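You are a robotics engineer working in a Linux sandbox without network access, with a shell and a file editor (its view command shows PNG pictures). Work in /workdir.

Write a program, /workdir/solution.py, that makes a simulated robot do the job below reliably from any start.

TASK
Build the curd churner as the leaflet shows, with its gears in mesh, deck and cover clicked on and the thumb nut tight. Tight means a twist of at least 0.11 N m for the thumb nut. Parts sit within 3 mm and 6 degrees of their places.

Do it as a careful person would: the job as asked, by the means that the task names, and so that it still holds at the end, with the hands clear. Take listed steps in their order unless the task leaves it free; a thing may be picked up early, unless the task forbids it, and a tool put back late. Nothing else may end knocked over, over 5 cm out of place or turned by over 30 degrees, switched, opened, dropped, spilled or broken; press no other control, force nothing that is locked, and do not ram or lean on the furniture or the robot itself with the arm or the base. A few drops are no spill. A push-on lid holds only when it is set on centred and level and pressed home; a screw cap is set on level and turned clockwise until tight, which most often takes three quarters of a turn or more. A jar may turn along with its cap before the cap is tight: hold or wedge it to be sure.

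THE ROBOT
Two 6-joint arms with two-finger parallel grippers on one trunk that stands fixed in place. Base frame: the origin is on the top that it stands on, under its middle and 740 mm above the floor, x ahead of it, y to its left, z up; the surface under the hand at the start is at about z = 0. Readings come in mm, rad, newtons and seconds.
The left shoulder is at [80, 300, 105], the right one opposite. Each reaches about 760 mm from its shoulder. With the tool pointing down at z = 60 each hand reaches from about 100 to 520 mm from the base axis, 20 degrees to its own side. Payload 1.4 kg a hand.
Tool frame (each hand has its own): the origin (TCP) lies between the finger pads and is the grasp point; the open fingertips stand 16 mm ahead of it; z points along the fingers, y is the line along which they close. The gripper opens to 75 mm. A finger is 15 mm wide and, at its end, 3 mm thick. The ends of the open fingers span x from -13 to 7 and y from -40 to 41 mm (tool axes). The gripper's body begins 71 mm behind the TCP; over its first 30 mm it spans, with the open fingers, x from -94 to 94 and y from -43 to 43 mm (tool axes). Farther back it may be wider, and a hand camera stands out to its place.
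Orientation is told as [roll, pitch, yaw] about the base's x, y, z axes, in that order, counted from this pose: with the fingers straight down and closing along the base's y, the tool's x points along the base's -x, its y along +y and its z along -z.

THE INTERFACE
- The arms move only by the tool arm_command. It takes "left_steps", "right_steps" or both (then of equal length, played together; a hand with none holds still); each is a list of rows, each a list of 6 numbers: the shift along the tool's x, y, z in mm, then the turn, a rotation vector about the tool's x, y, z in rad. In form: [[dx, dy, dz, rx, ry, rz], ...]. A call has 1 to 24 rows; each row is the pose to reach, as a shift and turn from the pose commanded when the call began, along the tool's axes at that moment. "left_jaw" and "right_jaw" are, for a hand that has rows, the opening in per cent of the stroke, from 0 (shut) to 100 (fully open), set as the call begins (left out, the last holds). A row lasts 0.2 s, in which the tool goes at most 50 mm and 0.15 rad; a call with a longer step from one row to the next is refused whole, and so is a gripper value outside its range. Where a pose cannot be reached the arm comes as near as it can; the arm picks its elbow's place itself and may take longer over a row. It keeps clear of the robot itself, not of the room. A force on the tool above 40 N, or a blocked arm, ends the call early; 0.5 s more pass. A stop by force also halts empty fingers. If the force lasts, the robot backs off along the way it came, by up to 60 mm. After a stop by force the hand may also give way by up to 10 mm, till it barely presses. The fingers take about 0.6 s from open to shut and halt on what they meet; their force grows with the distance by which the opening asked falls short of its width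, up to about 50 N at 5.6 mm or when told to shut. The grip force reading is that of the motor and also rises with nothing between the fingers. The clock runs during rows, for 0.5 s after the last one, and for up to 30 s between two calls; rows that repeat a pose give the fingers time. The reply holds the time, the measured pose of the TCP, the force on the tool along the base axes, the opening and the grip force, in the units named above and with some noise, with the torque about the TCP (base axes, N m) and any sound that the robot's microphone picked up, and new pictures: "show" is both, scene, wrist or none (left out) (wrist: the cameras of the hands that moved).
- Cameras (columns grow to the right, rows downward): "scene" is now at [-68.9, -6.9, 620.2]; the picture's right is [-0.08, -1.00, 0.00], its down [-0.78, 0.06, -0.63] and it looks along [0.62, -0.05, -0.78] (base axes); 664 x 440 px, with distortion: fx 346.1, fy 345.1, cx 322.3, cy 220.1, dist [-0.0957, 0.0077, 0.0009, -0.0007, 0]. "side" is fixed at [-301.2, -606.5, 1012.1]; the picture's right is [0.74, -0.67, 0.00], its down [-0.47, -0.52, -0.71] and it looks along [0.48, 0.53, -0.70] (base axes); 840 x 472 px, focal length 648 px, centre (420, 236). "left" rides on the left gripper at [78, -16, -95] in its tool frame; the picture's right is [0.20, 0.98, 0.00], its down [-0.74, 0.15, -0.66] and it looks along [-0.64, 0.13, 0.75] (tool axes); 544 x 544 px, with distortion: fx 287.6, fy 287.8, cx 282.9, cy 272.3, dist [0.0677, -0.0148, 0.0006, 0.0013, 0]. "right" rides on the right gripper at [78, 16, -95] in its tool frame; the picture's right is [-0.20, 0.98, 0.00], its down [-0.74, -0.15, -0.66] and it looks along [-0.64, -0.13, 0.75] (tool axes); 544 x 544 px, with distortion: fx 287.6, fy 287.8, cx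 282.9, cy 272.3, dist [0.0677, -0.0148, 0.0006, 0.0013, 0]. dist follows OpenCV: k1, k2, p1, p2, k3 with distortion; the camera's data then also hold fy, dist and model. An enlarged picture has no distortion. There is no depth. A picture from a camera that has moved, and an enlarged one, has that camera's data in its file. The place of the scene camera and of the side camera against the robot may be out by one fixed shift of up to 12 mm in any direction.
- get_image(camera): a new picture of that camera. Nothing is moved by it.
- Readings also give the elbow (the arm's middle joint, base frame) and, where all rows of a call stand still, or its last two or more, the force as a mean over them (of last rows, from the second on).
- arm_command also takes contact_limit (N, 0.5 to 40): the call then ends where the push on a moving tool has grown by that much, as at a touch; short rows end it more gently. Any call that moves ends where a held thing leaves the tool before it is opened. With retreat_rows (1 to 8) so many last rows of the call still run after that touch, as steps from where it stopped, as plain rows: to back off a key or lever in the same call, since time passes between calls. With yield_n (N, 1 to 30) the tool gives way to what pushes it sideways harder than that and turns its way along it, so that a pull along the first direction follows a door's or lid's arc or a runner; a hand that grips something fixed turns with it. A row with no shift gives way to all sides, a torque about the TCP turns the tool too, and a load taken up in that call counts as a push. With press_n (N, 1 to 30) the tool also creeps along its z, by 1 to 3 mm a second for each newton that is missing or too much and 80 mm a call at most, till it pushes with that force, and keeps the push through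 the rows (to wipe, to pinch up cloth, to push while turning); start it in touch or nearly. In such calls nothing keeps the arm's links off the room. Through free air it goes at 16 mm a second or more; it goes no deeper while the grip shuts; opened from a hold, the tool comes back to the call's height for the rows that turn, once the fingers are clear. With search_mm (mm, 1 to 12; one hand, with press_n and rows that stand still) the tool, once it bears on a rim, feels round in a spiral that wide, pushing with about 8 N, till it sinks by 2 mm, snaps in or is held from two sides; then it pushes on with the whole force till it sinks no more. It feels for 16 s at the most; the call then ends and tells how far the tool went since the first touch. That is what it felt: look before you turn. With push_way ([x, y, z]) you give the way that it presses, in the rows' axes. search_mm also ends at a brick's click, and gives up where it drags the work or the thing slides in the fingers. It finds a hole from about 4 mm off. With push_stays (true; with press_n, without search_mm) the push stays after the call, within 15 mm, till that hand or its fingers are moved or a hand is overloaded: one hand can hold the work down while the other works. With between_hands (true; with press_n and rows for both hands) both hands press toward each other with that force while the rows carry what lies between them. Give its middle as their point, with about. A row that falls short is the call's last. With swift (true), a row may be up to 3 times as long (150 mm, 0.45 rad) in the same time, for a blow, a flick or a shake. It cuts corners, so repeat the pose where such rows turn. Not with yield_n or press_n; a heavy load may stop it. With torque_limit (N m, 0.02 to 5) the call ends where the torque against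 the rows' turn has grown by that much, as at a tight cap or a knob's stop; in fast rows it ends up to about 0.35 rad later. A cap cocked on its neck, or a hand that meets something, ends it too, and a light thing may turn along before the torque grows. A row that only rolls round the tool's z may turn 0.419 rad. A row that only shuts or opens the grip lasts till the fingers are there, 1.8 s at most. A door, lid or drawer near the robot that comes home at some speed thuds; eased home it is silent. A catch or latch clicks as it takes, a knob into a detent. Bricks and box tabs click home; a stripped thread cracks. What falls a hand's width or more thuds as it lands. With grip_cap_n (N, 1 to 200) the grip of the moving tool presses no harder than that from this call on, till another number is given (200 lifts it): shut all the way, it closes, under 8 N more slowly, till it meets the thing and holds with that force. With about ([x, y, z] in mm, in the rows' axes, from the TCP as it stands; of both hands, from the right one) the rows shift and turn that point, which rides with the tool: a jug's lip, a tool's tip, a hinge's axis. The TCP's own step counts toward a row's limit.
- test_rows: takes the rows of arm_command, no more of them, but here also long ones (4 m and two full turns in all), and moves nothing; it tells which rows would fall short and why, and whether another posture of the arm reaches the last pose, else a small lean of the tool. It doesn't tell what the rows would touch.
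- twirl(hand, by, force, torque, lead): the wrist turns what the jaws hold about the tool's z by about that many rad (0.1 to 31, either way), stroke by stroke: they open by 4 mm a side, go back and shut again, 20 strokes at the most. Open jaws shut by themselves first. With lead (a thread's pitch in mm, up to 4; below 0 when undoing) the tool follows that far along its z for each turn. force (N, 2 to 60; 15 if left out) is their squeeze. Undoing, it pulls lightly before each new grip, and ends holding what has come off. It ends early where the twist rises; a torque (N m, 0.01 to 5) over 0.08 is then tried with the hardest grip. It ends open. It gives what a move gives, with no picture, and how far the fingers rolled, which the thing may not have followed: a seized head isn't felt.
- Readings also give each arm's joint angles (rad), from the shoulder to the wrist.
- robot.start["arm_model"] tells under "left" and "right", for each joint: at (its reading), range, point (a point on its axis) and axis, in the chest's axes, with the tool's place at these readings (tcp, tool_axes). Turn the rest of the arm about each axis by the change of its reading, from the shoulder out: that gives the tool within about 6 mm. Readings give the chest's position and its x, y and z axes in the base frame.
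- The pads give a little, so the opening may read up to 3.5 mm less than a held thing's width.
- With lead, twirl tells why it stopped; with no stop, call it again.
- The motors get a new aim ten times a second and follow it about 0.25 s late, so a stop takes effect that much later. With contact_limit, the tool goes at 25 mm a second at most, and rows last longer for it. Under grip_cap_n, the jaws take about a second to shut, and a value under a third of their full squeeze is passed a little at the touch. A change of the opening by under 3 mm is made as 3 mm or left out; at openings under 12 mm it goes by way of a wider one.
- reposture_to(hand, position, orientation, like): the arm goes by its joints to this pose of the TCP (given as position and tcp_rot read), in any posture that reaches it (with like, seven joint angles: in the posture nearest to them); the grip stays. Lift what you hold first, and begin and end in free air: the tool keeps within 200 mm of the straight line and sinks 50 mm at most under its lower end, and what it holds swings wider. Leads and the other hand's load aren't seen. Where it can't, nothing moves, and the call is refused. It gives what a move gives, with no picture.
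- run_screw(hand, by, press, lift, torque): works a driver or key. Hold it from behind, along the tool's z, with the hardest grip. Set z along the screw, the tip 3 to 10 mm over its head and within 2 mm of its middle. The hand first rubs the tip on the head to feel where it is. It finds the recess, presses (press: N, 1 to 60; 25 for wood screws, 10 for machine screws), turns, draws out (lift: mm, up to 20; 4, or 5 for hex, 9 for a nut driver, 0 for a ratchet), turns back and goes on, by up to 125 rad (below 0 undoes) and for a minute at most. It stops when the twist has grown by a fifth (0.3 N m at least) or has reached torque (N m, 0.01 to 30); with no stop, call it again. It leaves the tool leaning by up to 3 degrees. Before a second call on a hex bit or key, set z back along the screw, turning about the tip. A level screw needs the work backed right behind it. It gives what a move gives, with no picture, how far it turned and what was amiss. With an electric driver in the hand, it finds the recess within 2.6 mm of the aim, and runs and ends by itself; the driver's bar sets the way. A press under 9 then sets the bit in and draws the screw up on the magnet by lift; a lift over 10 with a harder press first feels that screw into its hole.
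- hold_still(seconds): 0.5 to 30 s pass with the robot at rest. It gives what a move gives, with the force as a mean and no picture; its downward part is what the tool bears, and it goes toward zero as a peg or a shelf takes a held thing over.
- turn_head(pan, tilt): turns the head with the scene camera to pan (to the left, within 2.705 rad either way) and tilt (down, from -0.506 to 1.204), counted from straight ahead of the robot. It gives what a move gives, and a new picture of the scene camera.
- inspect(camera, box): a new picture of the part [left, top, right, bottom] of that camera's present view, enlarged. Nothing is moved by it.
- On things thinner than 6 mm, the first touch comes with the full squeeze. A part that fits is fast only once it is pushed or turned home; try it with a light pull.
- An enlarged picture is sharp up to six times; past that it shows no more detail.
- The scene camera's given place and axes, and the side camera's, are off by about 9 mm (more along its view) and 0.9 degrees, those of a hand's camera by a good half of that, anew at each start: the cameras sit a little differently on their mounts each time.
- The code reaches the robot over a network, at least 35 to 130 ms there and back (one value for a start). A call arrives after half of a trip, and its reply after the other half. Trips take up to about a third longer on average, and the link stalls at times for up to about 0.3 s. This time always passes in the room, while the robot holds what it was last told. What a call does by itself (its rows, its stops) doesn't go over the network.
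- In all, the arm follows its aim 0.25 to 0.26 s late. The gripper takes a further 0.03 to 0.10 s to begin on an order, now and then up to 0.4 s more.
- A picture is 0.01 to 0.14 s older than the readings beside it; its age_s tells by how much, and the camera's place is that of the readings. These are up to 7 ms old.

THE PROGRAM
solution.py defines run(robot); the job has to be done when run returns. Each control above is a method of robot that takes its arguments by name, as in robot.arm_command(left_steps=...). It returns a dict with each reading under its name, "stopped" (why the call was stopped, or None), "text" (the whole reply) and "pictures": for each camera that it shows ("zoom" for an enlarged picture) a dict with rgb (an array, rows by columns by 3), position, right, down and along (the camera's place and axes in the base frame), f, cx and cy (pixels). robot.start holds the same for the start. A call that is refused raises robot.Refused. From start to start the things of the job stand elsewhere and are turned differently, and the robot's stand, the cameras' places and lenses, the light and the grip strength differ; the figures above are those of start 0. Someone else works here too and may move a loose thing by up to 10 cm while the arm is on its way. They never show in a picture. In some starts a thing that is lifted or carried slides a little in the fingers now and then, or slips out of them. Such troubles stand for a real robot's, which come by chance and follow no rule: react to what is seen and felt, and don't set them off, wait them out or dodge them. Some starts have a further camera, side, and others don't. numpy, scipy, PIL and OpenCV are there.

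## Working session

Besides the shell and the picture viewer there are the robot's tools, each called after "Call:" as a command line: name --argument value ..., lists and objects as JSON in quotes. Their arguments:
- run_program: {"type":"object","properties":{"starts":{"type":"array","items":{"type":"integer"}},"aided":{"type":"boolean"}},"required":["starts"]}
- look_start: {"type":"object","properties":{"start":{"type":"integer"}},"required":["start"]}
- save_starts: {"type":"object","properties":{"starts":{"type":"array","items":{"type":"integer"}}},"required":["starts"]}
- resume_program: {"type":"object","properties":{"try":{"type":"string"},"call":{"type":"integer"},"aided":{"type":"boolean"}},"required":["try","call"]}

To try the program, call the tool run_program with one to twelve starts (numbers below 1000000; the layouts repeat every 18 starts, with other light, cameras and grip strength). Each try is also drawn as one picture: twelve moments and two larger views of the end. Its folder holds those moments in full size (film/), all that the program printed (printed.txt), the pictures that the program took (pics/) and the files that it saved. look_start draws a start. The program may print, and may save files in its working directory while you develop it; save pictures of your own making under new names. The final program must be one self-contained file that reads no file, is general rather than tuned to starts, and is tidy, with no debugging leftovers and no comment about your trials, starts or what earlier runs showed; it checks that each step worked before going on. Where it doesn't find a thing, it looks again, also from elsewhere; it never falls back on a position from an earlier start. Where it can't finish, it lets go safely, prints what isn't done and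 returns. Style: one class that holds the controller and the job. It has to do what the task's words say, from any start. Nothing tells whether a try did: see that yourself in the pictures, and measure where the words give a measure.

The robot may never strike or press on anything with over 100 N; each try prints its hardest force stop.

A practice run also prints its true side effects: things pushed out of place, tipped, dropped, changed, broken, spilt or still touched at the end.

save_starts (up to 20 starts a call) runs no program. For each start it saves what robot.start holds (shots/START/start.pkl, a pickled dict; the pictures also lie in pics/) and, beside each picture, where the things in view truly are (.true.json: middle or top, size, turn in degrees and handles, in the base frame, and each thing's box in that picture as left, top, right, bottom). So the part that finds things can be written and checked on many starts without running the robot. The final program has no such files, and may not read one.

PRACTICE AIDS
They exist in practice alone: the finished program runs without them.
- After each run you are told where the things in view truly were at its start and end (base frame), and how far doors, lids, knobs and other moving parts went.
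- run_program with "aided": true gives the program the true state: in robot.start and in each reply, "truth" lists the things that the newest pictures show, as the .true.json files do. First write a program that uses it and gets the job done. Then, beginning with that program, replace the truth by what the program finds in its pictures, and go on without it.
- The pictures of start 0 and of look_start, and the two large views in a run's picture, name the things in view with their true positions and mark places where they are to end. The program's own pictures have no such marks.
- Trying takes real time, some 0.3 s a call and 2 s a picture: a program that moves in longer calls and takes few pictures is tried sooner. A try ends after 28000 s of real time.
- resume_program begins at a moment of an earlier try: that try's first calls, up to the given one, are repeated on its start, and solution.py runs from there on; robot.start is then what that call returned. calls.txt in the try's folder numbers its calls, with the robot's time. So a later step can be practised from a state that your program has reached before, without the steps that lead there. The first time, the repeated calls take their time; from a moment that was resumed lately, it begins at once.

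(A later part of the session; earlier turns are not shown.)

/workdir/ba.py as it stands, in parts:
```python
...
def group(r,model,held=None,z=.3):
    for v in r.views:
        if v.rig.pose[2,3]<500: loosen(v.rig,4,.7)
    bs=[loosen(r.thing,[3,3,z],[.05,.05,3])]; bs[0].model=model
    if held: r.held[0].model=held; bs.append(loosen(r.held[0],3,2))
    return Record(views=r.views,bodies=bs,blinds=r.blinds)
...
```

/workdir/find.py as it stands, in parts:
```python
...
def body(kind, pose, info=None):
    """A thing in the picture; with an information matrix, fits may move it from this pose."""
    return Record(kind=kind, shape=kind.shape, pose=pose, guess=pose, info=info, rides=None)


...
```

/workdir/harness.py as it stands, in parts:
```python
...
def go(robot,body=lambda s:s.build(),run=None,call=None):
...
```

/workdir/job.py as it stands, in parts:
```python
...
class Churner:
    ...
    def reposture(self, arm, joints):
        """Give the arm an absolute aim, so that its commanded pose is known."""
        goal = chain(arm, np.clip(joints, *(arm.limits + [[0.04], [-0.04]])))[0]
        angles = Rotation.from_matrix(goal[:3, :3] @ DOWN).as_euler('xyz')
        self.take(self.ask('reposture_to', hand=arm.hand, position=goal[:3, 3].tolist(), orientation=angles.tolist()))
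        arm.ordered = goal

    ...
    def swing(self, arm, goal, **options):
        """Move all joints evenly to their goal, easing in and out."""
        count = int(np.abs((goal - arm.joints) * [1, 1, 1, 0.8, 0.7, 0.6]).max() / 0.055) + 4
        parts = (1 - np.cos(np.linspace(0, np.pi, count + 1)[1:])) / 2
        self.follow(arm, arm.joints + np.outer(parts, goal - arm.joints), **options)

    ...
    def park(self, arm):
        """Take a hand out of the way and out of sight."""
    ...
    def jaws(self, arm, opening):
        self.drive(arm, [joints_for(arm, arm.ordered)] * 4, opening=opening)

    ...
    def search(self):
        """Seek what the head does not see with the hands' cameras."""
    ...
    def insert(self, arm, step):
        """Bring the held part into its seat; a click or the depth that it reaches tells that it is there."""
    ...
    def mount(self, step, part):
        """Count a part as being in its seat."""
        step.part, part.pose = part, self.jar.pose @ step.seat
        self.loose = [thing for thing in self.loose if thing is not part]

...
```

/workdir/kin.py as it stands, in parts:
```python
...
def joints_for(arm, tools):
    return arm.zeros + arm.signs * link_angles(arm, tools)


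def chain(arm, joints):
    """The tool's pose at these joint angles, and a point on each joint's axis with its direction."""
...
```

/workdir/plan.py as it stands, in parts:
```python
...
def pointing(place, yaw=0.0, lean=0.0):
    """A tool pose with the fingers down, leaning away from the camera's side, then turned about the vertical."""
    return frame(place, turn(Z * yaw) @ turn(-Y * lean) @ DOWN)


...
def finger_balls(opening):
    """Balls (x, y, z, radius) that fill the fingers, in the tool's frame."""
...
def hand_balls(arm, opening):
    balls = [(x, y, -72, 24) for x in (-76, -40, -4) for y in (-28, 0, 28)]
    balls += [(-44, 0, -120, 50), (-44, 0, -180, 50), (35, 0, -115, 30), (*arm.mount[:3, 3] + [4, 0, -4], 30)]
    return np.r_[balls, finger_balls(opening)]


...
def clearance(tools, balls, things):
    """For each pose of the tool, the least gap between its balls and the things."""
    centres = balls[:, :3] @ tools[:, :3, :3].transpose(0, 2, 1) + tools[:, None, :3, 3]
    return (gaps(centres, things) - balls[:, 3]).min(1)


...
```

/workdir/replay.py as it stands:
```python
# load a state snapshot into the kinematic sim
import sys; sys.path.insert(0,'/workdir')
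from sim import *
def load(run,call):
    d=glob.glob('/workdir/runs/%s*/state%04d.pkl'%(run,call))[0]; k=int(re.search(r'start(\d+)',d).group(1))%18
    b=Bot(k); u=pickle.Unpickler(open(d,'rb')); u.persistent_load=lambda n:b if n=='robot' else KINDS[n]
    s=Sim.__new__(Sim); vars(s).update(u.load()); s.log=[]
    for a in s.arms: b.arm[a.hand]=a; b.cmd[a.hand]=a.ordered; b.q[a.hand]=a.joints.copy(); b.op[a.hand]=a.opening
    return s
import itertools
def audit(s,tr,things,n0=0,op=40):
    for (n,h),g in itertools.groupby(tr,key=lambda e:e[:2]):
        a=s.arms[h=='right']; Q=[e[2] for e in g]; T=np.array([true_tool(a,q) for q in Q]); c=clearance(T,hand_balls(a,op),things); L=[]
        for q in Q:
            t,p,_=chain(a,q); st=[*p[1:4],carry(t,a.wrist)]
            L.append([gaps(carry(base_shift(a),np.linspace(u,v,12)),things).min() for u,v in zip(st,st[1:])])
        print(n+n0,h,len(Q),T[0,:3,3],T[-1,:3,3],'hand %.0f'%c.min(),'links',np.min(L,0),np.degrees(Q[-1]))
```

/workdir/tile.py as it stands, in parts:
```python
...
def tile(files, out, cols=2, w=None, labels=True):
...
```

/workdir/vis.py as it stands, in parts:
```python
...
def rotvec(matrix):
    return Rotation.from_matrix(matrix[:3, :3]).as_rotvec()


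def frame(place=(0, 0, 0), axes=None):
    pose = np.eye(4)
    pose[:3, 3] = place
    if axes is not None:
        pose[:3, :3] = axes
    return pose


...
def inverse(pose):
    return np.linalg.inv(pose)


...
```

Call:
run_program --starts '[0,2]'

```text
start 0: the program ran to its end; ended at 150 s after 914 calls; force stops 0; side effects: none; picture: runs/039_start0/film.png
truly, at the start (base frame, mm): churner beater middle [257.0, 190.0, 51.0], turned 103.0 degrees; small gear middle [216.0, -131.0, 14.0], turned -146.0 degrees; churner beater middle [276.0, 260.0, 51.0], turned 71.0 degrees; small gear middle [210.0, -4.0, 9.0], turned -151.0 degrees; big gear middle [308.0, -275.0, 32.0], turned -134.0 degrees; churner crank middle [295.0, 344.0, 24.0], turned 93.0 degrees; gear deck middle [464.0, 263.0, 43.0], turned 75.0 degrees; gear cover middle [378.0, -132.0, 18.0], turned -174.0 degrees; thumb nut middle [423.0, -295.0, 17.0], turned -177.0 degrees; churner jar middle [345.0, 40.0, 44.0], turned -90.0 degrees; churner work board middle [375.0, 40.0, 12.0], turned -90.0 degrees; purple stock tumbler middle [680.0, -425.0, 45.0], turned 90.0 degrees; blue stock tumbler middle [585.0, 575.0, 45.0], turned 90.0 degrees; churner leaflet middle [652.0, -38.0, 133.0], turned -90.0 degrees; red stock tumbler middle [675.0, -510.0, 45.0], turned 90.0 degrees; yellow stock tumbler middle [685.0, 505.0, 45.0], turned 90.0 degrees
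truly, at the end (base frame, mm): churner beater middle [257.0, 190.0, 51.0], turned 103.0 degrees; small gear middle [216.0, -131.0, 14.0], turned -146.0 degrees; churner beater middle [276.0, 260.0, 51.0], turned 71.0 degrees; small gear middle [210.0, -4.0, 9.0], turned -151.0 degrees; big gear middle [308.0, -275.0, 32.0], turned -134.0 degrees; churner crank middle [295.0, 344.0, 24.0], turned 93.0 degrees; gear deck middle [464.0, 263.0, 43.0], turned 75.0 degrees; gear cover middle [378.0, -132.0, 18.0], turned -174.0 degrees; thumb nut middle [423.0, -295.0, 17.0], turned -177.0 degrees
900
calls 914 real 399

start 2: the program ran to its end; ended at 132 s after 914 calls; force stops 0; side effects: none; picture: runs/039_start2/film.png
truly, at the start (base frame, mm): churner beater middle [148.0, 363.0, 12.0], turned 119.0 degrees; small gear middle [236.0, -207.0, 18.0], turned 30.0 degrees; churner beater middle [232.0, 435.0, 51.0], turned 140.0 degrees; small gear middle [299.0, -261.0, 18.0], turned -144.0 degrees; big gear middle [208.0, -58.0, 28.0], turned 45.0 degrees; churner crank middle [233.0, 142.0, 24.0], turned 45.0 degrees; gear deck middle [458.0, 258.0, 43.0], turned -111.0 degrees; gear cover middle [475.0, -2.0, 18.0], turned -104.0 degrees; thumb nut middle [362.0, -170.0, 17.0], turned 178.0 degrees; churner jar middle [345.0, 90.0, 44.0], turned -90.0 degrees; churner work board middle [375.0, 90.0, 12.0], turned -90.0 degrees; purple stock tumbler middle [680.0, -375.0, 45.0], turned 90.0 degrees; churner leaflet middle [648.0, 90.0, 133.0], turned -90.0 degrees; red stock tumbler middle [675.0, -460.0, 45.0], turned 90.0 degrees; blue stock tumbler middle [585.0, 625.0, 45.0], turned 90.0 degrees; yellow stock tumbler middle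 [685.0, 555.0, 45.0], turned 90.0 degrees
truly, at the end (base frame, mm): churner beater middle [148.0, 363.0, 12.0], turned 119.0 degrees; small gear middle [236.0, -207.0, 18.0], turned 30.0 degrees; churner beater middle [232.0, 435.0, 51.0], turned 140.0 degrees; small gear middle [299.0, -261.0, 18.0], turned -144.0 degrees; big gear middle [208.0, -58.0, 28.0], turned 45.0 degrees; churner crank middle [233.0, 142.0, 24.0], turned 45.0 degrees; gear deck middle [458.0, 258.0, 43.0], turned -111.0 degrees; gear cover middle [475.0, -2.0, 18.0], turned -104.0 degrees; thumb nut middle [362.0, -170.0, 17.0], turned 178.0 degrees
900
calls 914 real 387
```

```bash
cd /workdir && cat > sc.py <<'EOF'
from replay import *
from collections import Counter
D=[]
for f in sorted(glob.glob('runs/039*/probe.pkl')):
    arms,out=pickle.load(open(f,'rb'))
    for hand,mode,Q,t,oq,op in out:
        m=re.search(r'\(row (\d+): ([^;]*);(?: short by ([\d.]+) mm)?',t)
        D.append(Record(arm=arms[hand=='right'],oth=arms[hand!='right'],mode=mode,Q=Q,oq=oq,row=int(m.group(1)) if m else 99,why=m.group(2) if m else t[:25],t=t))
if __name__=='__main__':
    print(Counter((d.mode,d.why,'early' if d.row<=6 else '') for d in D))
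    a=D[0].arm; print(a.points,a.lengths,a.wrist,a.mount[:3,3],D[-1].arm.mount[:3,3])
    # hand vs foot axis at boundary
    for mode,why in ((0,"the arm would meet the robot's body"),(1,"the arm would meet the robot's body"),(1,'the arm would meet the other arm')):
        R=[]
        for d in D:
            if d.mode==mode and d.why==why and d.row>6:
                T=np.array([chain(d.arm,q)[0] for q in d.Q[d.row-2:d.row]]); b=hand_balls(d.arm,75)
                ob=[body(FOOT,frame(x.points[0]*[1,1,0])) for x in(d.arm,d.oth)]+[body(TRUNK,frame())]
                R.append([clearance(T,b,[o]).mean() for o in ob])
        print(mode,why,len(R)); print(np.percentile(R,[0,10,25,50,75,90,100],axis=0).T)
EOF
python sc.py
```

```text
Counter({(1, 'every row is in reach', ''): 658, (0, "the arm would meet the robot's body", ''): 530, (0, 'every row is in reach', ''): 339, (1, "the arm would meet the robot's body", ''): 150, (1, 'joint 6 at its end (1 is at the shoulder)', ''): 41, (1, 'the arm would meet the other arm', ''): 29, (0, 'joint 6 at its end (1 is at the shoulder)', ''): 21, (1, 'joint 4 at its end (1 is at the shoulder)', ''): 10, (0, 'joint 4, 6 at its end (1 is at the shoulder)', ''): 7, (1, 'joint 6 at its end (1 is at the shoulder)', 'early'): 6, (1, "the arm would meet the robot's body", 'early'): 4, (0, 'joint 4 at its end (1 is at the shoulder)', ''): 3, (1, "the arm can't take that pose from this posture", ''): 2})
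[[ 60.  300.2  64.1]
 [ 80.  300.  105. ]
 [192.6 299.1 343.8]
 [444.7 297.  352.3]
 [482.6 296.7 277.5]
 [442.4 296.9 243. ]] [264.  252.3  74. ] [ -44.     0.1 -166.4] [ 77.3 -16.1 -95.7] [ 77.6  17.2 -94.3]
0 the arm would meet the robot's body 530
[[-30.4 -11.1  -2.   10.4  19.8  33.  125.9]
 [150.  150.  150.  150.  150.  150.  150. ]
 [-41.8  43.3 101.6 150.  150.  150.  150. ]]
1 the arm would meet the robot's body 150
[[ 25.4  68.5  98.6 147.3 150.  150.  150. ]
 [-15.4   7.7  49.7 134.8 150.  150.  150. ]
 [-60.1 -36.  -26.9  -9.5   5.5  98.7 150. ]]
1 the arm would meet the other arm 29
[[150.  150.  150.  150.  150.  150.  150. ]
 [-28.6 -16.3  -8.4  -3.5  11.1  26.2  35.7]
 [ 72.7  90.5 107.7 131.7 142.2 150.  150. ]]
```

```bash
cd /workdir && cat > sc2.py <<'EOF'
from sc import *
from scipy.optimize import least_squares
S=[]
for d in D:
    col='meet' in d.why
    if col and d.row>1: S+= [(d,d.Q[d.row-1],-1),(d,d.Q[d.row-2],1)]
    elif not col and d.row>7: S.append((d,d.Q[min(d.row-2,23)],1))
def geo(d,q):
    t,p,ax=chain(d.arm,q); _,po,axo=chain(d.oth,d.oq); m=d.arm.mount[:3,3]
    return t,p,ax,po,axo,m
G=[geo(d,q) for d,q,_ in S]; T,Pp,Ax,Po,Axo,M=(np.array(c) for c in zip(*G)); Yl=np.array([e[2] for e in S]); why=np.array([e[0].why[-4:] for e in S])
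pickle.dump((T,Pp,Ax,Po,Axo,M,Yl,why),open('v/sc.pkl','wb')); print(len(S),(Yl<0).sum())
EOF
python sc2.py; cat > sc3.py <<'EOF'
from plan import *
import pickle
from scipy.optimize import least_squares
np.set_printoptions(precision=1,suppress=True,linewidth=200)
T,Pp,Ax,Po,Axo,M,Yl,why=pickle.load(open('v/sc.pkl','rb')); N=len(Yl)
def seg(C,a,b):
    w=(b-a)[:,None]; u=np.clip(((C-a[:,None])*w).sum(-1)/(w*w).sum(-1),0,1); return np.linalg.norm(C-a[:,None]-u[...,None]*w,axis=-1)
def box(C,c,h):
    e=np.abs(C-c)-h; return np.linalg.norm(np.maximum(e,0),axis=-1)+np.minimum(e.max(-1),0)
def cyl(C,c,r,lo,hi):
    f=np.linalg.norm(C[...,:2]-c[...,:2],axis=-1)-r; t=np.maximum(lo-C[...,2],C[...,2]-hi); return np.hypot(np.maximum(f,0),np.maximum(t,0))+np.minimum(np.maximum(f,t),0)
FB=finger_balls(75)
P0=dict(bx0=-76,bx1=-4,by=28,bz=-72,br=24,w1=50,w1z=-120,w2=50,sx=35,sz=-115,sr=30,cx=4,cz=-4,cr=30,fm=0, px=42,py=112,pz=20,r1=48,h1=150,ur=40,sh=30,shr=45,t1=56,th1=45,t2=46,t3=38,t3x=-12,t4=45,t4x=-40,fr=35,ar=35)
def model(p,full=False):
    p=Record(**dict(zip(P0,p)))
    B=[(x,y,p.bz,p.br) for x in np.linspace(p.bx0,p.bx1,3) for y in(-p.by,0,p.by)]+[(-44,0,p.w1z,p.w1),(-44,0,-180,p.w2),(p.sx,0,p.sz,p.sr)]
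    B=np.r_[B,FB[::3]+[0,0,0,p.fm]]; C=np.einsum('nij,kj->nki',T[:,:3,:3],B[:,:3])+T[:,None,:3,3]
    cam=np.einsum('nij,nj->ni',T[:,:3,:3],M+[p.cx,0,p.cz])+T[:,:3,3]; C=np.concatenate([cam[:,None],C],1); R=np.r_[p.cr,B[:,3]]
    L=np.concatenate([Pp[:,1:2]+(Pp[:,2:3]-Pp[:,1:2])*np.linspace(.3,1,6)[:,None],Pp[:,2:3]+(Pp[:,3:4]-Pp[:,2:3])*np.linspace(.15,1,7)[:,None]],1); LR=np.r_[[p.ar]*6,[p.fr]*7]
    g={}
    for nm,(P,A) in (('own',(Pp,Ax)),('oth',(Po,Axo))):
        f=P[:,:1]*[1,1,0]; g[nm+'plate']=box(C,f,[p.px,p.py,p.pz])-R; g[nm+'col']=cyl(C,f,p.r1,0,p.h1)-R
        g[nm+'up']=seg(C,P[:,1],P[:,2])-p.ur-R; g[nm+'sh']=seg(C,P[:,1]-p.sh*A[:,1],P[:,1]+p.sh*A[:,1])-p.shr-R
    for nm,(c,r) in (('h',(C,R)),('l',(L,LR))):
        g['trunk'+nm]=np.min([cyl(c,np.zeros(3),p.t1,0,p.th1),cyl(c,np.zeros(3),p.t2,0,110),cyl(c,X*p.t3x,p.t3,110,220),cyl(c,X*p.t4x,p.t4,220,700)],0)-r
    if full: return g
    return np.min([v.min(1) for v in g.values()],0)
if __name__=='__main__':
    p0=np.array(list(P0.values()),float)
    def res(p): return np.r_[np.maximum(0,1.5-Yl*model(p))/3,(p-p0)/12]
    r=least_squares(res,p0,loss='soft_l1',diff_step=1e-3,max_nfev=40); p=r.x
    print({k:round(v) for k,v in zip(P0,p)}); m=model(p)
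    print('col',np.percentile(m[Yl<0],[1,10,50,75,90,95,99,100]),'free',np.percentile(m[Yl>0],[0,1,5,10,25]))
    g=model(p,True); from collections import Counter
    w=np.array([v.min(1) for v in g.values()]); K=list(g)
    c=Counter((K[w[:,i].argmin()],int(g[K[w[:,i].argmin()]][i].argmin())) for i in np.flatnonzero(Yl<0)); print(c.most_common(24))
    for i in np.flatnonzero((Yl<0)&(m>15))[:25]: k=K[w[:,i].argmin()]; print('%.0f'%m[i],k,g[k][i].argmin(),why[i],T[i,:3,3],T[i,:3,2],T[i,:3,0],Pp[i,0,1].round())
    pickle.dump(p,open('v/scp.pkl','wb'))
EOF
time python sc3.py
```

```text
2507 713
{'bx0': -86, 'bx1': -3, 'by': 52, 'bz': -60, 'br': -2, 'w1': 20, 'w1z': -115, 'w2': 27, 'sx': 27, 'sz': -111, 'sr': 3, 'cx': -1, 'cz': -12, 'cr': 5, 'fm': -13, 'px': 49, 'py': 120, 'pz': 73, 'r1': 60, 'h1': 120, 'ur': 53, 'sh': 0, 'shr': 62, 't1': 64, 'th1': 61, 't2': 46, 't3': 38, 't3x': -22, 't4': 12, 't4x': -61, 'fr': 20, 'ar': 35}
col [-18.4 -11.9  -4.5  -1.2   2.    5.   16.3  32.6] free [-12.7  -4.9  -0.9   1.    4.8]
[(('ownup', 0), 109), (('ownsh', 0), 50), (('ownplate', 15), 40), (('ownsh', 7), 36), (('trunkh', 0), 33), (('trunkh', 3), 29), (('ownsh', 31), 28), (('ownsh', 9), 28), (('ownsh', 34), 28), (('ownplate', 18), 23), (('trunkh', 1), 23), (('ownsh', 3), 15), (('ownsh', 4), 13), (('trunkh', 2), 12), (('ownplate', 26), 11), (('ownsh', 1), 11), (('ownsh', 6), 10), (('ownplate', 14), 10), (('ownplate', 13), 9), (('ownsh', 32), 9), (('trunkh', 11), 9), (('ownsh', 26), 9), (('ownsh', 33), 8), (('othplate', 18), 7)]
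27 trunkh 2 body [108.  -19.6 146.1] [-0.3 -0.3 -0.9] [ 1.  -0.1 -0.2] 300.0
33 othup 11  arm [ 242.5 -250.5  155.5] [ 0.6 -0.4 -0.7] [0.7 0.7 0.2] 300.0
15 ownsh 4 body [  99.7 -463.1   95.6] [-0.  -0.3 -0.9] [ 1.  -0.1  0. ] -300.0
21 ownplate 15 body [  61.5 -139.9  104.2] [-0.1  0.3 -1. ] [ 1.   0.1 -0.1] -300.0
28 trunkh 1 body [101.4 -61.   91.8] [-0.2  0.3 -0.9] [ 1.   0.1 -0.2] -300.0
24 trunkh 3 body [127.1  34.1 104.4] [ 0.1 -0.  -1. ] [1.  0.  0.1] -300.0
16 ownsh 3 body [183.9 403.9  52.6] [ 0.1 -0.5 -0.9] [ 1.  -0.   0.2] 300.0
20 trunkh 3 body [ 95.7 111.9  96.4] [ 0.3 -0.  -1. ] [0.9 0.4 0.3] 300.0
15 trunkh 2 body [  89.8 -123.4   50.4] [ 0.3 -0.  -1. ] [ 0.6 -0.8  0.2] -300.0
17 trunkh 11 body [167.2 -91.3  49.2] [ 0.6 -0.  -0.8] [ 0.7 -0.4  0.6] -300.0
real	2m7.671s
user	1m52.668s
sys	0m15.966s
```

```bash
cd /workdir && cat > sc4.py <<'EOF'
from plan import *
import pickle,sys
from scipy.optimize import least_squares
np.set_printoptions(precision=1,suppress=True,linewidth=200)
T,Pp,Ax,Po,Axo,M,Yl,why=pickle.load(open('v/sc.pkl','rb')); N=len(Yl)
def seg(C,a,b):
    a=np.broadcast_to(a,(N,3)); w=(b-a)[:,None]; D=C-a[:,None]; u=np.clip((D*w).sum(-1)/(w*w).sum(-1),0,1); return np.linalg.norm(D-u[...,None]*w,axis=-1)
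# balls: x,y,z,r ; mirrored in y
B0=np.array([(0,38,10,-8),(-15,45,-25,-5),(-86,52,-60,0),(-3,52,-60,0),(-86,30,-110,10),(-44,20,-130,20),(-70,20,-190,25),(20,10,-115,5),(77,16,-105,5.)])
P0=dict(pl=85,px=60,pz=10,pr=58,cr=60,ch=105,ur=53,t0=0,tz=20,t1=-30,tr=50,t2r=64,oh=400)
def model(v,full=False):
    B=v[:B0.size].reshape(-1,4); p=Record(**dict(zip(P0,v[B0.size:])))
    B=np.r_[B,B[:-1]*[1,-1,1,1]]; L=np.tile(B[:,:3],(N,1,1)); L[:,len(B0)-1]+=M*[1,0,1]-[77,0,-95]; L[:,len(B0)-1,1]*=np.sign(M[:,1])
    C=L@T[:,:3,:3].transpose(0,2,1)+T[:,None,:3,3]; g={}; sd=np.sign(Pp[:,0,1])[:,None]
    for nm,s in (('own',sd),('oth',-sd)):
        f=np.array([p.px,0,0])+s*300*Y; g[nm+'plate']=seg(C,f+[0,-p.pl,p.pz],f+[0,p.pl,p.pz])-p.pr
        f=60*X+s*300*Y; g[nm+'col']=seg(C,f,f+Z*(p.ch if nm=='own' else p.ch))-p.cr
    g['up']=seg(C,Pp[:,1],Pp[:,2])-p.ur
    g['trunk']=seg(C,np.array([p.t0,0,p.tz]),np.tile([p.t1,0,300.],(N,1)))-p.tr; g['tfoot']=np.linalg.norm(C,axis=-1)-p.t2r
    g={k:x-B[:,3] for k,x in g.items()}
    return g if full else np.min([x.min(1) for x in g.values()],0)
p0=np.r_[B0.ravel(),list(P0.values())]
def res(p): return np.r_[np.maximum(0,1.5-Yl*model(p))/3,(p-p0)/15]
r=least_squares(lambda d:res(p0+d),np.zeros(len(p0)),loss='soft_l1',jac=lambda d:np.array([(res(p0+d+e*.3)-r0)/.3 for r0 in [res(p0+d)] for e in np.eye(len(d))]).T,max_nfev=40,x_scale=5.); p=p0+r.x
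print(p[:B0.size].reshape(-1,4).round().astype(int).tolist(),{k:round(v) for k,v in zip(P0,p[B0.size:])}); m=model(p)
print('col',np.percentile(m[Yl<0],[1,10,50,75,90,95,99,100]),'free',np.percentile(m[Yl>0],[0,1,5,10,25]))
g=model(p,True); from collections import Counter
w=np.array([v.min(1) for v in g.values()]); K=list(g)
c=Counter((K[w[:,i].argmin()],int(g[K[w[:,i].argmin()]][i].argmin())%9) for i in np.flatnonzero(Yl<0)); print(c.most_common(24))
for i in np.flatnonzero((Yl<0)&(m>12))[:25]: k=K[w[:,i].argmin()]; print('%.0f'%m[i],k,g[k][i].argmin(),why[i],T[i,:3,3],T[i,:3,2],T[i,:3,0],Pp[i,0,1].round())
EOF
time python sc4.py
```

```text
[[2, 40, 6, -2], [-27, 39, -22, 6], [-79, 48, -58, 8], [-11, 40, -57, 15], [-94, 22, -104, 7], [-44, 19, -128, 20], [-59, 11, -192, 7], [21, 8, -112, 4], [79, 20, -120, 5]] {'pl': 78, 'px': 63, 'pz': 37, 'pr': 46, 'cr': 46, 'ch': 154, 'ur': 56, 't0': 17, 'tz': 26, 't1': -79, 'tr': 39, 't2r': 75, 'oh': 400}
col [-19.1 -12.5  -5.2  -1.4   2.9   5.3  18.5  55.4] free [-13.   -5.8  -1.5   1.    5.6]
[(('up', 8), 144), (('up', 3), 133), (('ownplate', 0), 116), (('trunk', 2), 44), (('up', 2), 44), (('trunk', 8), 30), (('trunk', 4), 24), (('othplate', 0), 18), (('up', 0), 17), (('owncol', 8), 14), (('othcol', 2), 12), (('up', 1), 10), (('ownplate', 1), 10), (('ownplate', 3), 9), (('tfoot', 0), 9), (('othplate', 2), 9), (('tfoot', 2), 8), (('othplate', 1), 8), (('trunk', 3), 5), (('ownplate', 2), 5), (('othcol', 8), 4), (('tfoot', 3), 4), (('othcol', 1), 4), (('tfoot', 8), 3)]
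15 othcol 4  arm [ 224.  -194.3   62.2] [ 0.5 -0.  -0.9] [0.8 0.4 0.5] 300.0
32 othcol 8  arm [ 186.3 -239.7  152.7] [ 0.5 -0.3 -0.8] [-0.8 -0.4 -0.4] 300.0
55 trunk 2 body [108.  -19.6 146.1] [-0.3 -0.3 -0.9] [ 1.  -0.1 -0.2] 300.0
20 othcol 13  arm [ 242.5 -250.5  155.5] [ 0.6 -0.4 -0.7] [0.7 0.7 0.2] 300.0
29 othcol 1  arm [ 118.8 -231.3  148.6] [ 0.2 -0.6 -0.8] [ 0.8  0.6 -0.2] 300.0
18 up 11 body [  99.7 -463.1   95.6] [-0.  -0.3 -0.9] [ 1.  -0.1  0. ] -300.0
24 ownplate 0 body [  61.5 -139.9  104.2] [-0.1  0.3 -1. ] [ 1.   0.1 -0.1] -300.0
32 trunk 11 body [101.4 -61.   91.8] [-0.2  0.3 -0.9] [ 1.   0.1 -0.2] -300.0
19 trunk 4 body [127.1  34.1 104.4] [ 0.1 -0.  -1. ] [1.  0.  0.1] -300.0
16 up 2 body [183.9 403.9  52.6] [ 0.1 -0.5 -0.9] [ 1.  -0.   0.2] 300.0
17 trunk 4 body [107.7  -8.2  77.6] [-0.1 -0.1 -1. ] [ 1.  -0.  -0.1] 300.0
13 trunk 4 body [ 95.7 111.9  96.4] [ 0.3 -0.  -1. ] [0.9 0.4 0.3] 300.0
21 othcol 11  arm [103.2 197.2 150. ] [ 0.5  0.4 -0.8] [ 0.7 -0.7  0.1] -300.0
12 othcol 11  arm [204.  201.9 103.9] [ 0.7  0.2 -0.7] [ 0.7 -0.2  0.7] -300.0
real	0m50.991s
user	0m47.619s
sys	0m6.260s
```

```bash
cd /workdir && python - <<'EOF'
s=open('sc2.py').read()
s=s.replace("    col='meet' in d.why\n","    col='meet' in d.why\n    T0=chain(d.arm,joints_for(d.arm,pointing(d.arm.points[0]*[1,1,0]+[290,0,215],0,.45)))[0]\n    if max(np.linalg.norm(rotvec(inverse(T0)@chain(d.arm,q)[0])) for q in d.Q[:d.row+1])>2.95: continue\n")
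open('sc2.py','w').write(s)
EOF
python sc2.py; python sc4.py | head -12
cat > solution.py <<'EOF'
import sys; sys.path.insert(0,'/workdir')
from harness import *
import re
def body(s):
    for arm in s.arms: s.park(arm)
    arms,old=pickle.load(open('/workdir/runs/039_start0/probe.pkl','rb')); arm=s.arms[0]; out=[]
    mid=joints_for(arm,pointing(arm.points[0]*[1,1,0]+[290,0,215],0,.45)); s.swing(arm,mid); s.reposture(arm,mid); s.jaws(arm,20)
    for hand,mode,Q,t0,oq,op in old:
        if hand=='left' and mode==0 and 'meet' in t0:
            rows=[inverse(arm.ordered)@chain(arm,x)[0] for x in Q]
            t=s.robot.test_rows(**{arm.hand+'_steps':[[*x[:3,3].tolist(),*rotvec(x).tolist()] for x in rows]})['text']
            f=lambda t:int((re.search(r'\(row (\d+)',t) or [0,25])[1]); out.append(f(t)-f(t0))
    print(np.unique(out,return_counts=True))
def run(robot): go(robot,body)
EOF
```

```text
2261 650
[[1, 39, 6, -8], [-28, 33, -27, 6], [-77, 44, -60, 5], [-11, 42, -57, 8], [-90, 17, -113, 6], [-39, 18, -113, 18], [-66, -1, -186, -6], [19, 8, -108, 0], [79, 20, -120, -1]] {'pl': 78, 'px': 63, 'pz': 37, 'pr': 51, 'cr': 53, 'ch': 150, 'ur': 62, 't0': 21, 'tz': 24, 't1': -77, 'tr': 42, 't2r': 82, 'oh': 400}
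col [-18.6 -12.1  -5.2  -1.4   2.2   4.3  10.6  33.2] free [-14.1  -5.3  -1.    1.1   5.7]
[(('up', 8), 145), (('up', 3), 129), (('ownplate', 0), 107), (('up', 2), 36), (('trunk', 2), 31), (('trunk', 8), 30), (('othplate', 0), 17), (('up', 0), 15), (('trunk', 4), 14), (('owncol', 8), 13), (('up', 1), 9), (('tfoot', 0), 9), (('tfoot', 2), 9), (('othcol', 2), 9), (('othplate', 2), 8), (('ownplate', 3), 7), (('othplate', 1), 6), (('ownplate', 1), 6), (('trunk', 3), 5), (('up', 7), 5), (('othcol', 8), 4), (('tfoot', 3), 4), (('ownplate', 2), 4), (('tfoot', 8), 3)]
33 othcol 8  arm [ 186.3 -239.7  152.7] [ 0.5 -0.3 -0.8] [-0.8 -0.4 -0.4] 300.0
24 othcol 13  arm [ 242.5 -250.5  155.5] [ 0.6 -0.4 -0.7] [0.7 0.7 0.2] 300.0
24 othcol 1  arm [ 118.8 -231.3  148.6] [ 0.2 -0.6 -0.8] [ 0.8  0.6 -0.2] 300.0
15 trunk 2 body [ 95.7 111.9  96.4] [ 0.3 -0.  -1. ] [0.9 0.4 0.3] 300.0
21 othcol 11  arm [103.2 197.2 150. ] [ 0.5  0.4 -0.8] [ 0.7 -0.7  0.1] -300.0
```

Call:
run_program --starts '[0]'

```text
start 0: the program ran to its end; ended at 43 s after 144 calls; force stops 0; side effects: none; picture: runs/040_start0/film.png
truly, at the start (base frame, mm): churner beater middle [257.0, 190.0, 51.0], turned 103.0 degrees; small gear middle [216.0, -131.0, 14.0], turned -146.0 degrees; churner beater middle [276.0, 260.0, 51.0], turned 71.0 degrees; small gear middle [210.0, -4.0, 9.0], turned -151.0 degrees; big gear middle [308.0, -275.0, 32.0], turned -134.0 degrees; churner crank middle [295.0, 344.0, 24.0], turned 93.0 degrees; gear deck middle [464.0, 263.0, 43.0], turned 75.0 degrees; gear cover middle [378.0, -132.0, 18.0], turned -174.0 degrees; thumb nut middle [423.0, -295.0, 17.0], turned -177.0 degrees; churner jar middle [345.0, 40.0, 44.0], turned -90.0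 degrees; churner work board middle [375.0, 40.0, 12.0], turned -90.0 degrees; purple stock tumbler middle [680.0, -425.0, 45.0], turned 90.0 degrees; blue stock tumbler middle [585.0, 575.0, 45.0], turned 90.0 degrees; churner leaflet middle [652.0, -38.0, 133.0], turned -90.0 degrees; red stock tumbler middle [675.0, -510.0, 45.0], turned 90.0 degrees; yellow stock tumbler middle [685.0, 505.0, 45.0], turned 90.0 degrees
truly, at the end (base frame, mm): churner beater middle [257.0, 190.0, 51.0], turned 103.0 degrees; small gear middle [216.0, -131.0, 14.0], turned -146.0 degrees; churner beater middle [276.0, 260.0, 51.0], turned 71.0 degrees; small gear middle [210.0, -4.0, 9.0], turned -151.0 degrees; big gear middle [308.0, -275.0, 32.0], turned -134.0 degrees; churner crank middle [295.0, 344.0, 24.0], turned 93.0 degrees; gear deck middle [464.0, 263.0, 43.0], turned 75.0 degrees; gear cover middle [378.0, -132.0, 18.0], turned -174.0 degrees; thumb nut middle [423.0, -295.0, 17.0], turned -177.0 degrees; churner jar middle [345.0, 40.0, 44.0], turned -90.0 degrees; churner work board middle [375.0, 40.0, 12.0], turned -90.0 degrees; blue stock tumbler middle [585.0, 575.0, 45.0], turned 90.0 degrees; yellow stock tumbler middle [685.0, 505.0, 45.0], turned 90.0 degrees
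(array([-1,  0,  1,  2,  3]), array([ 2, 56, 44, 32,  2]))
calls 144 real 82
```

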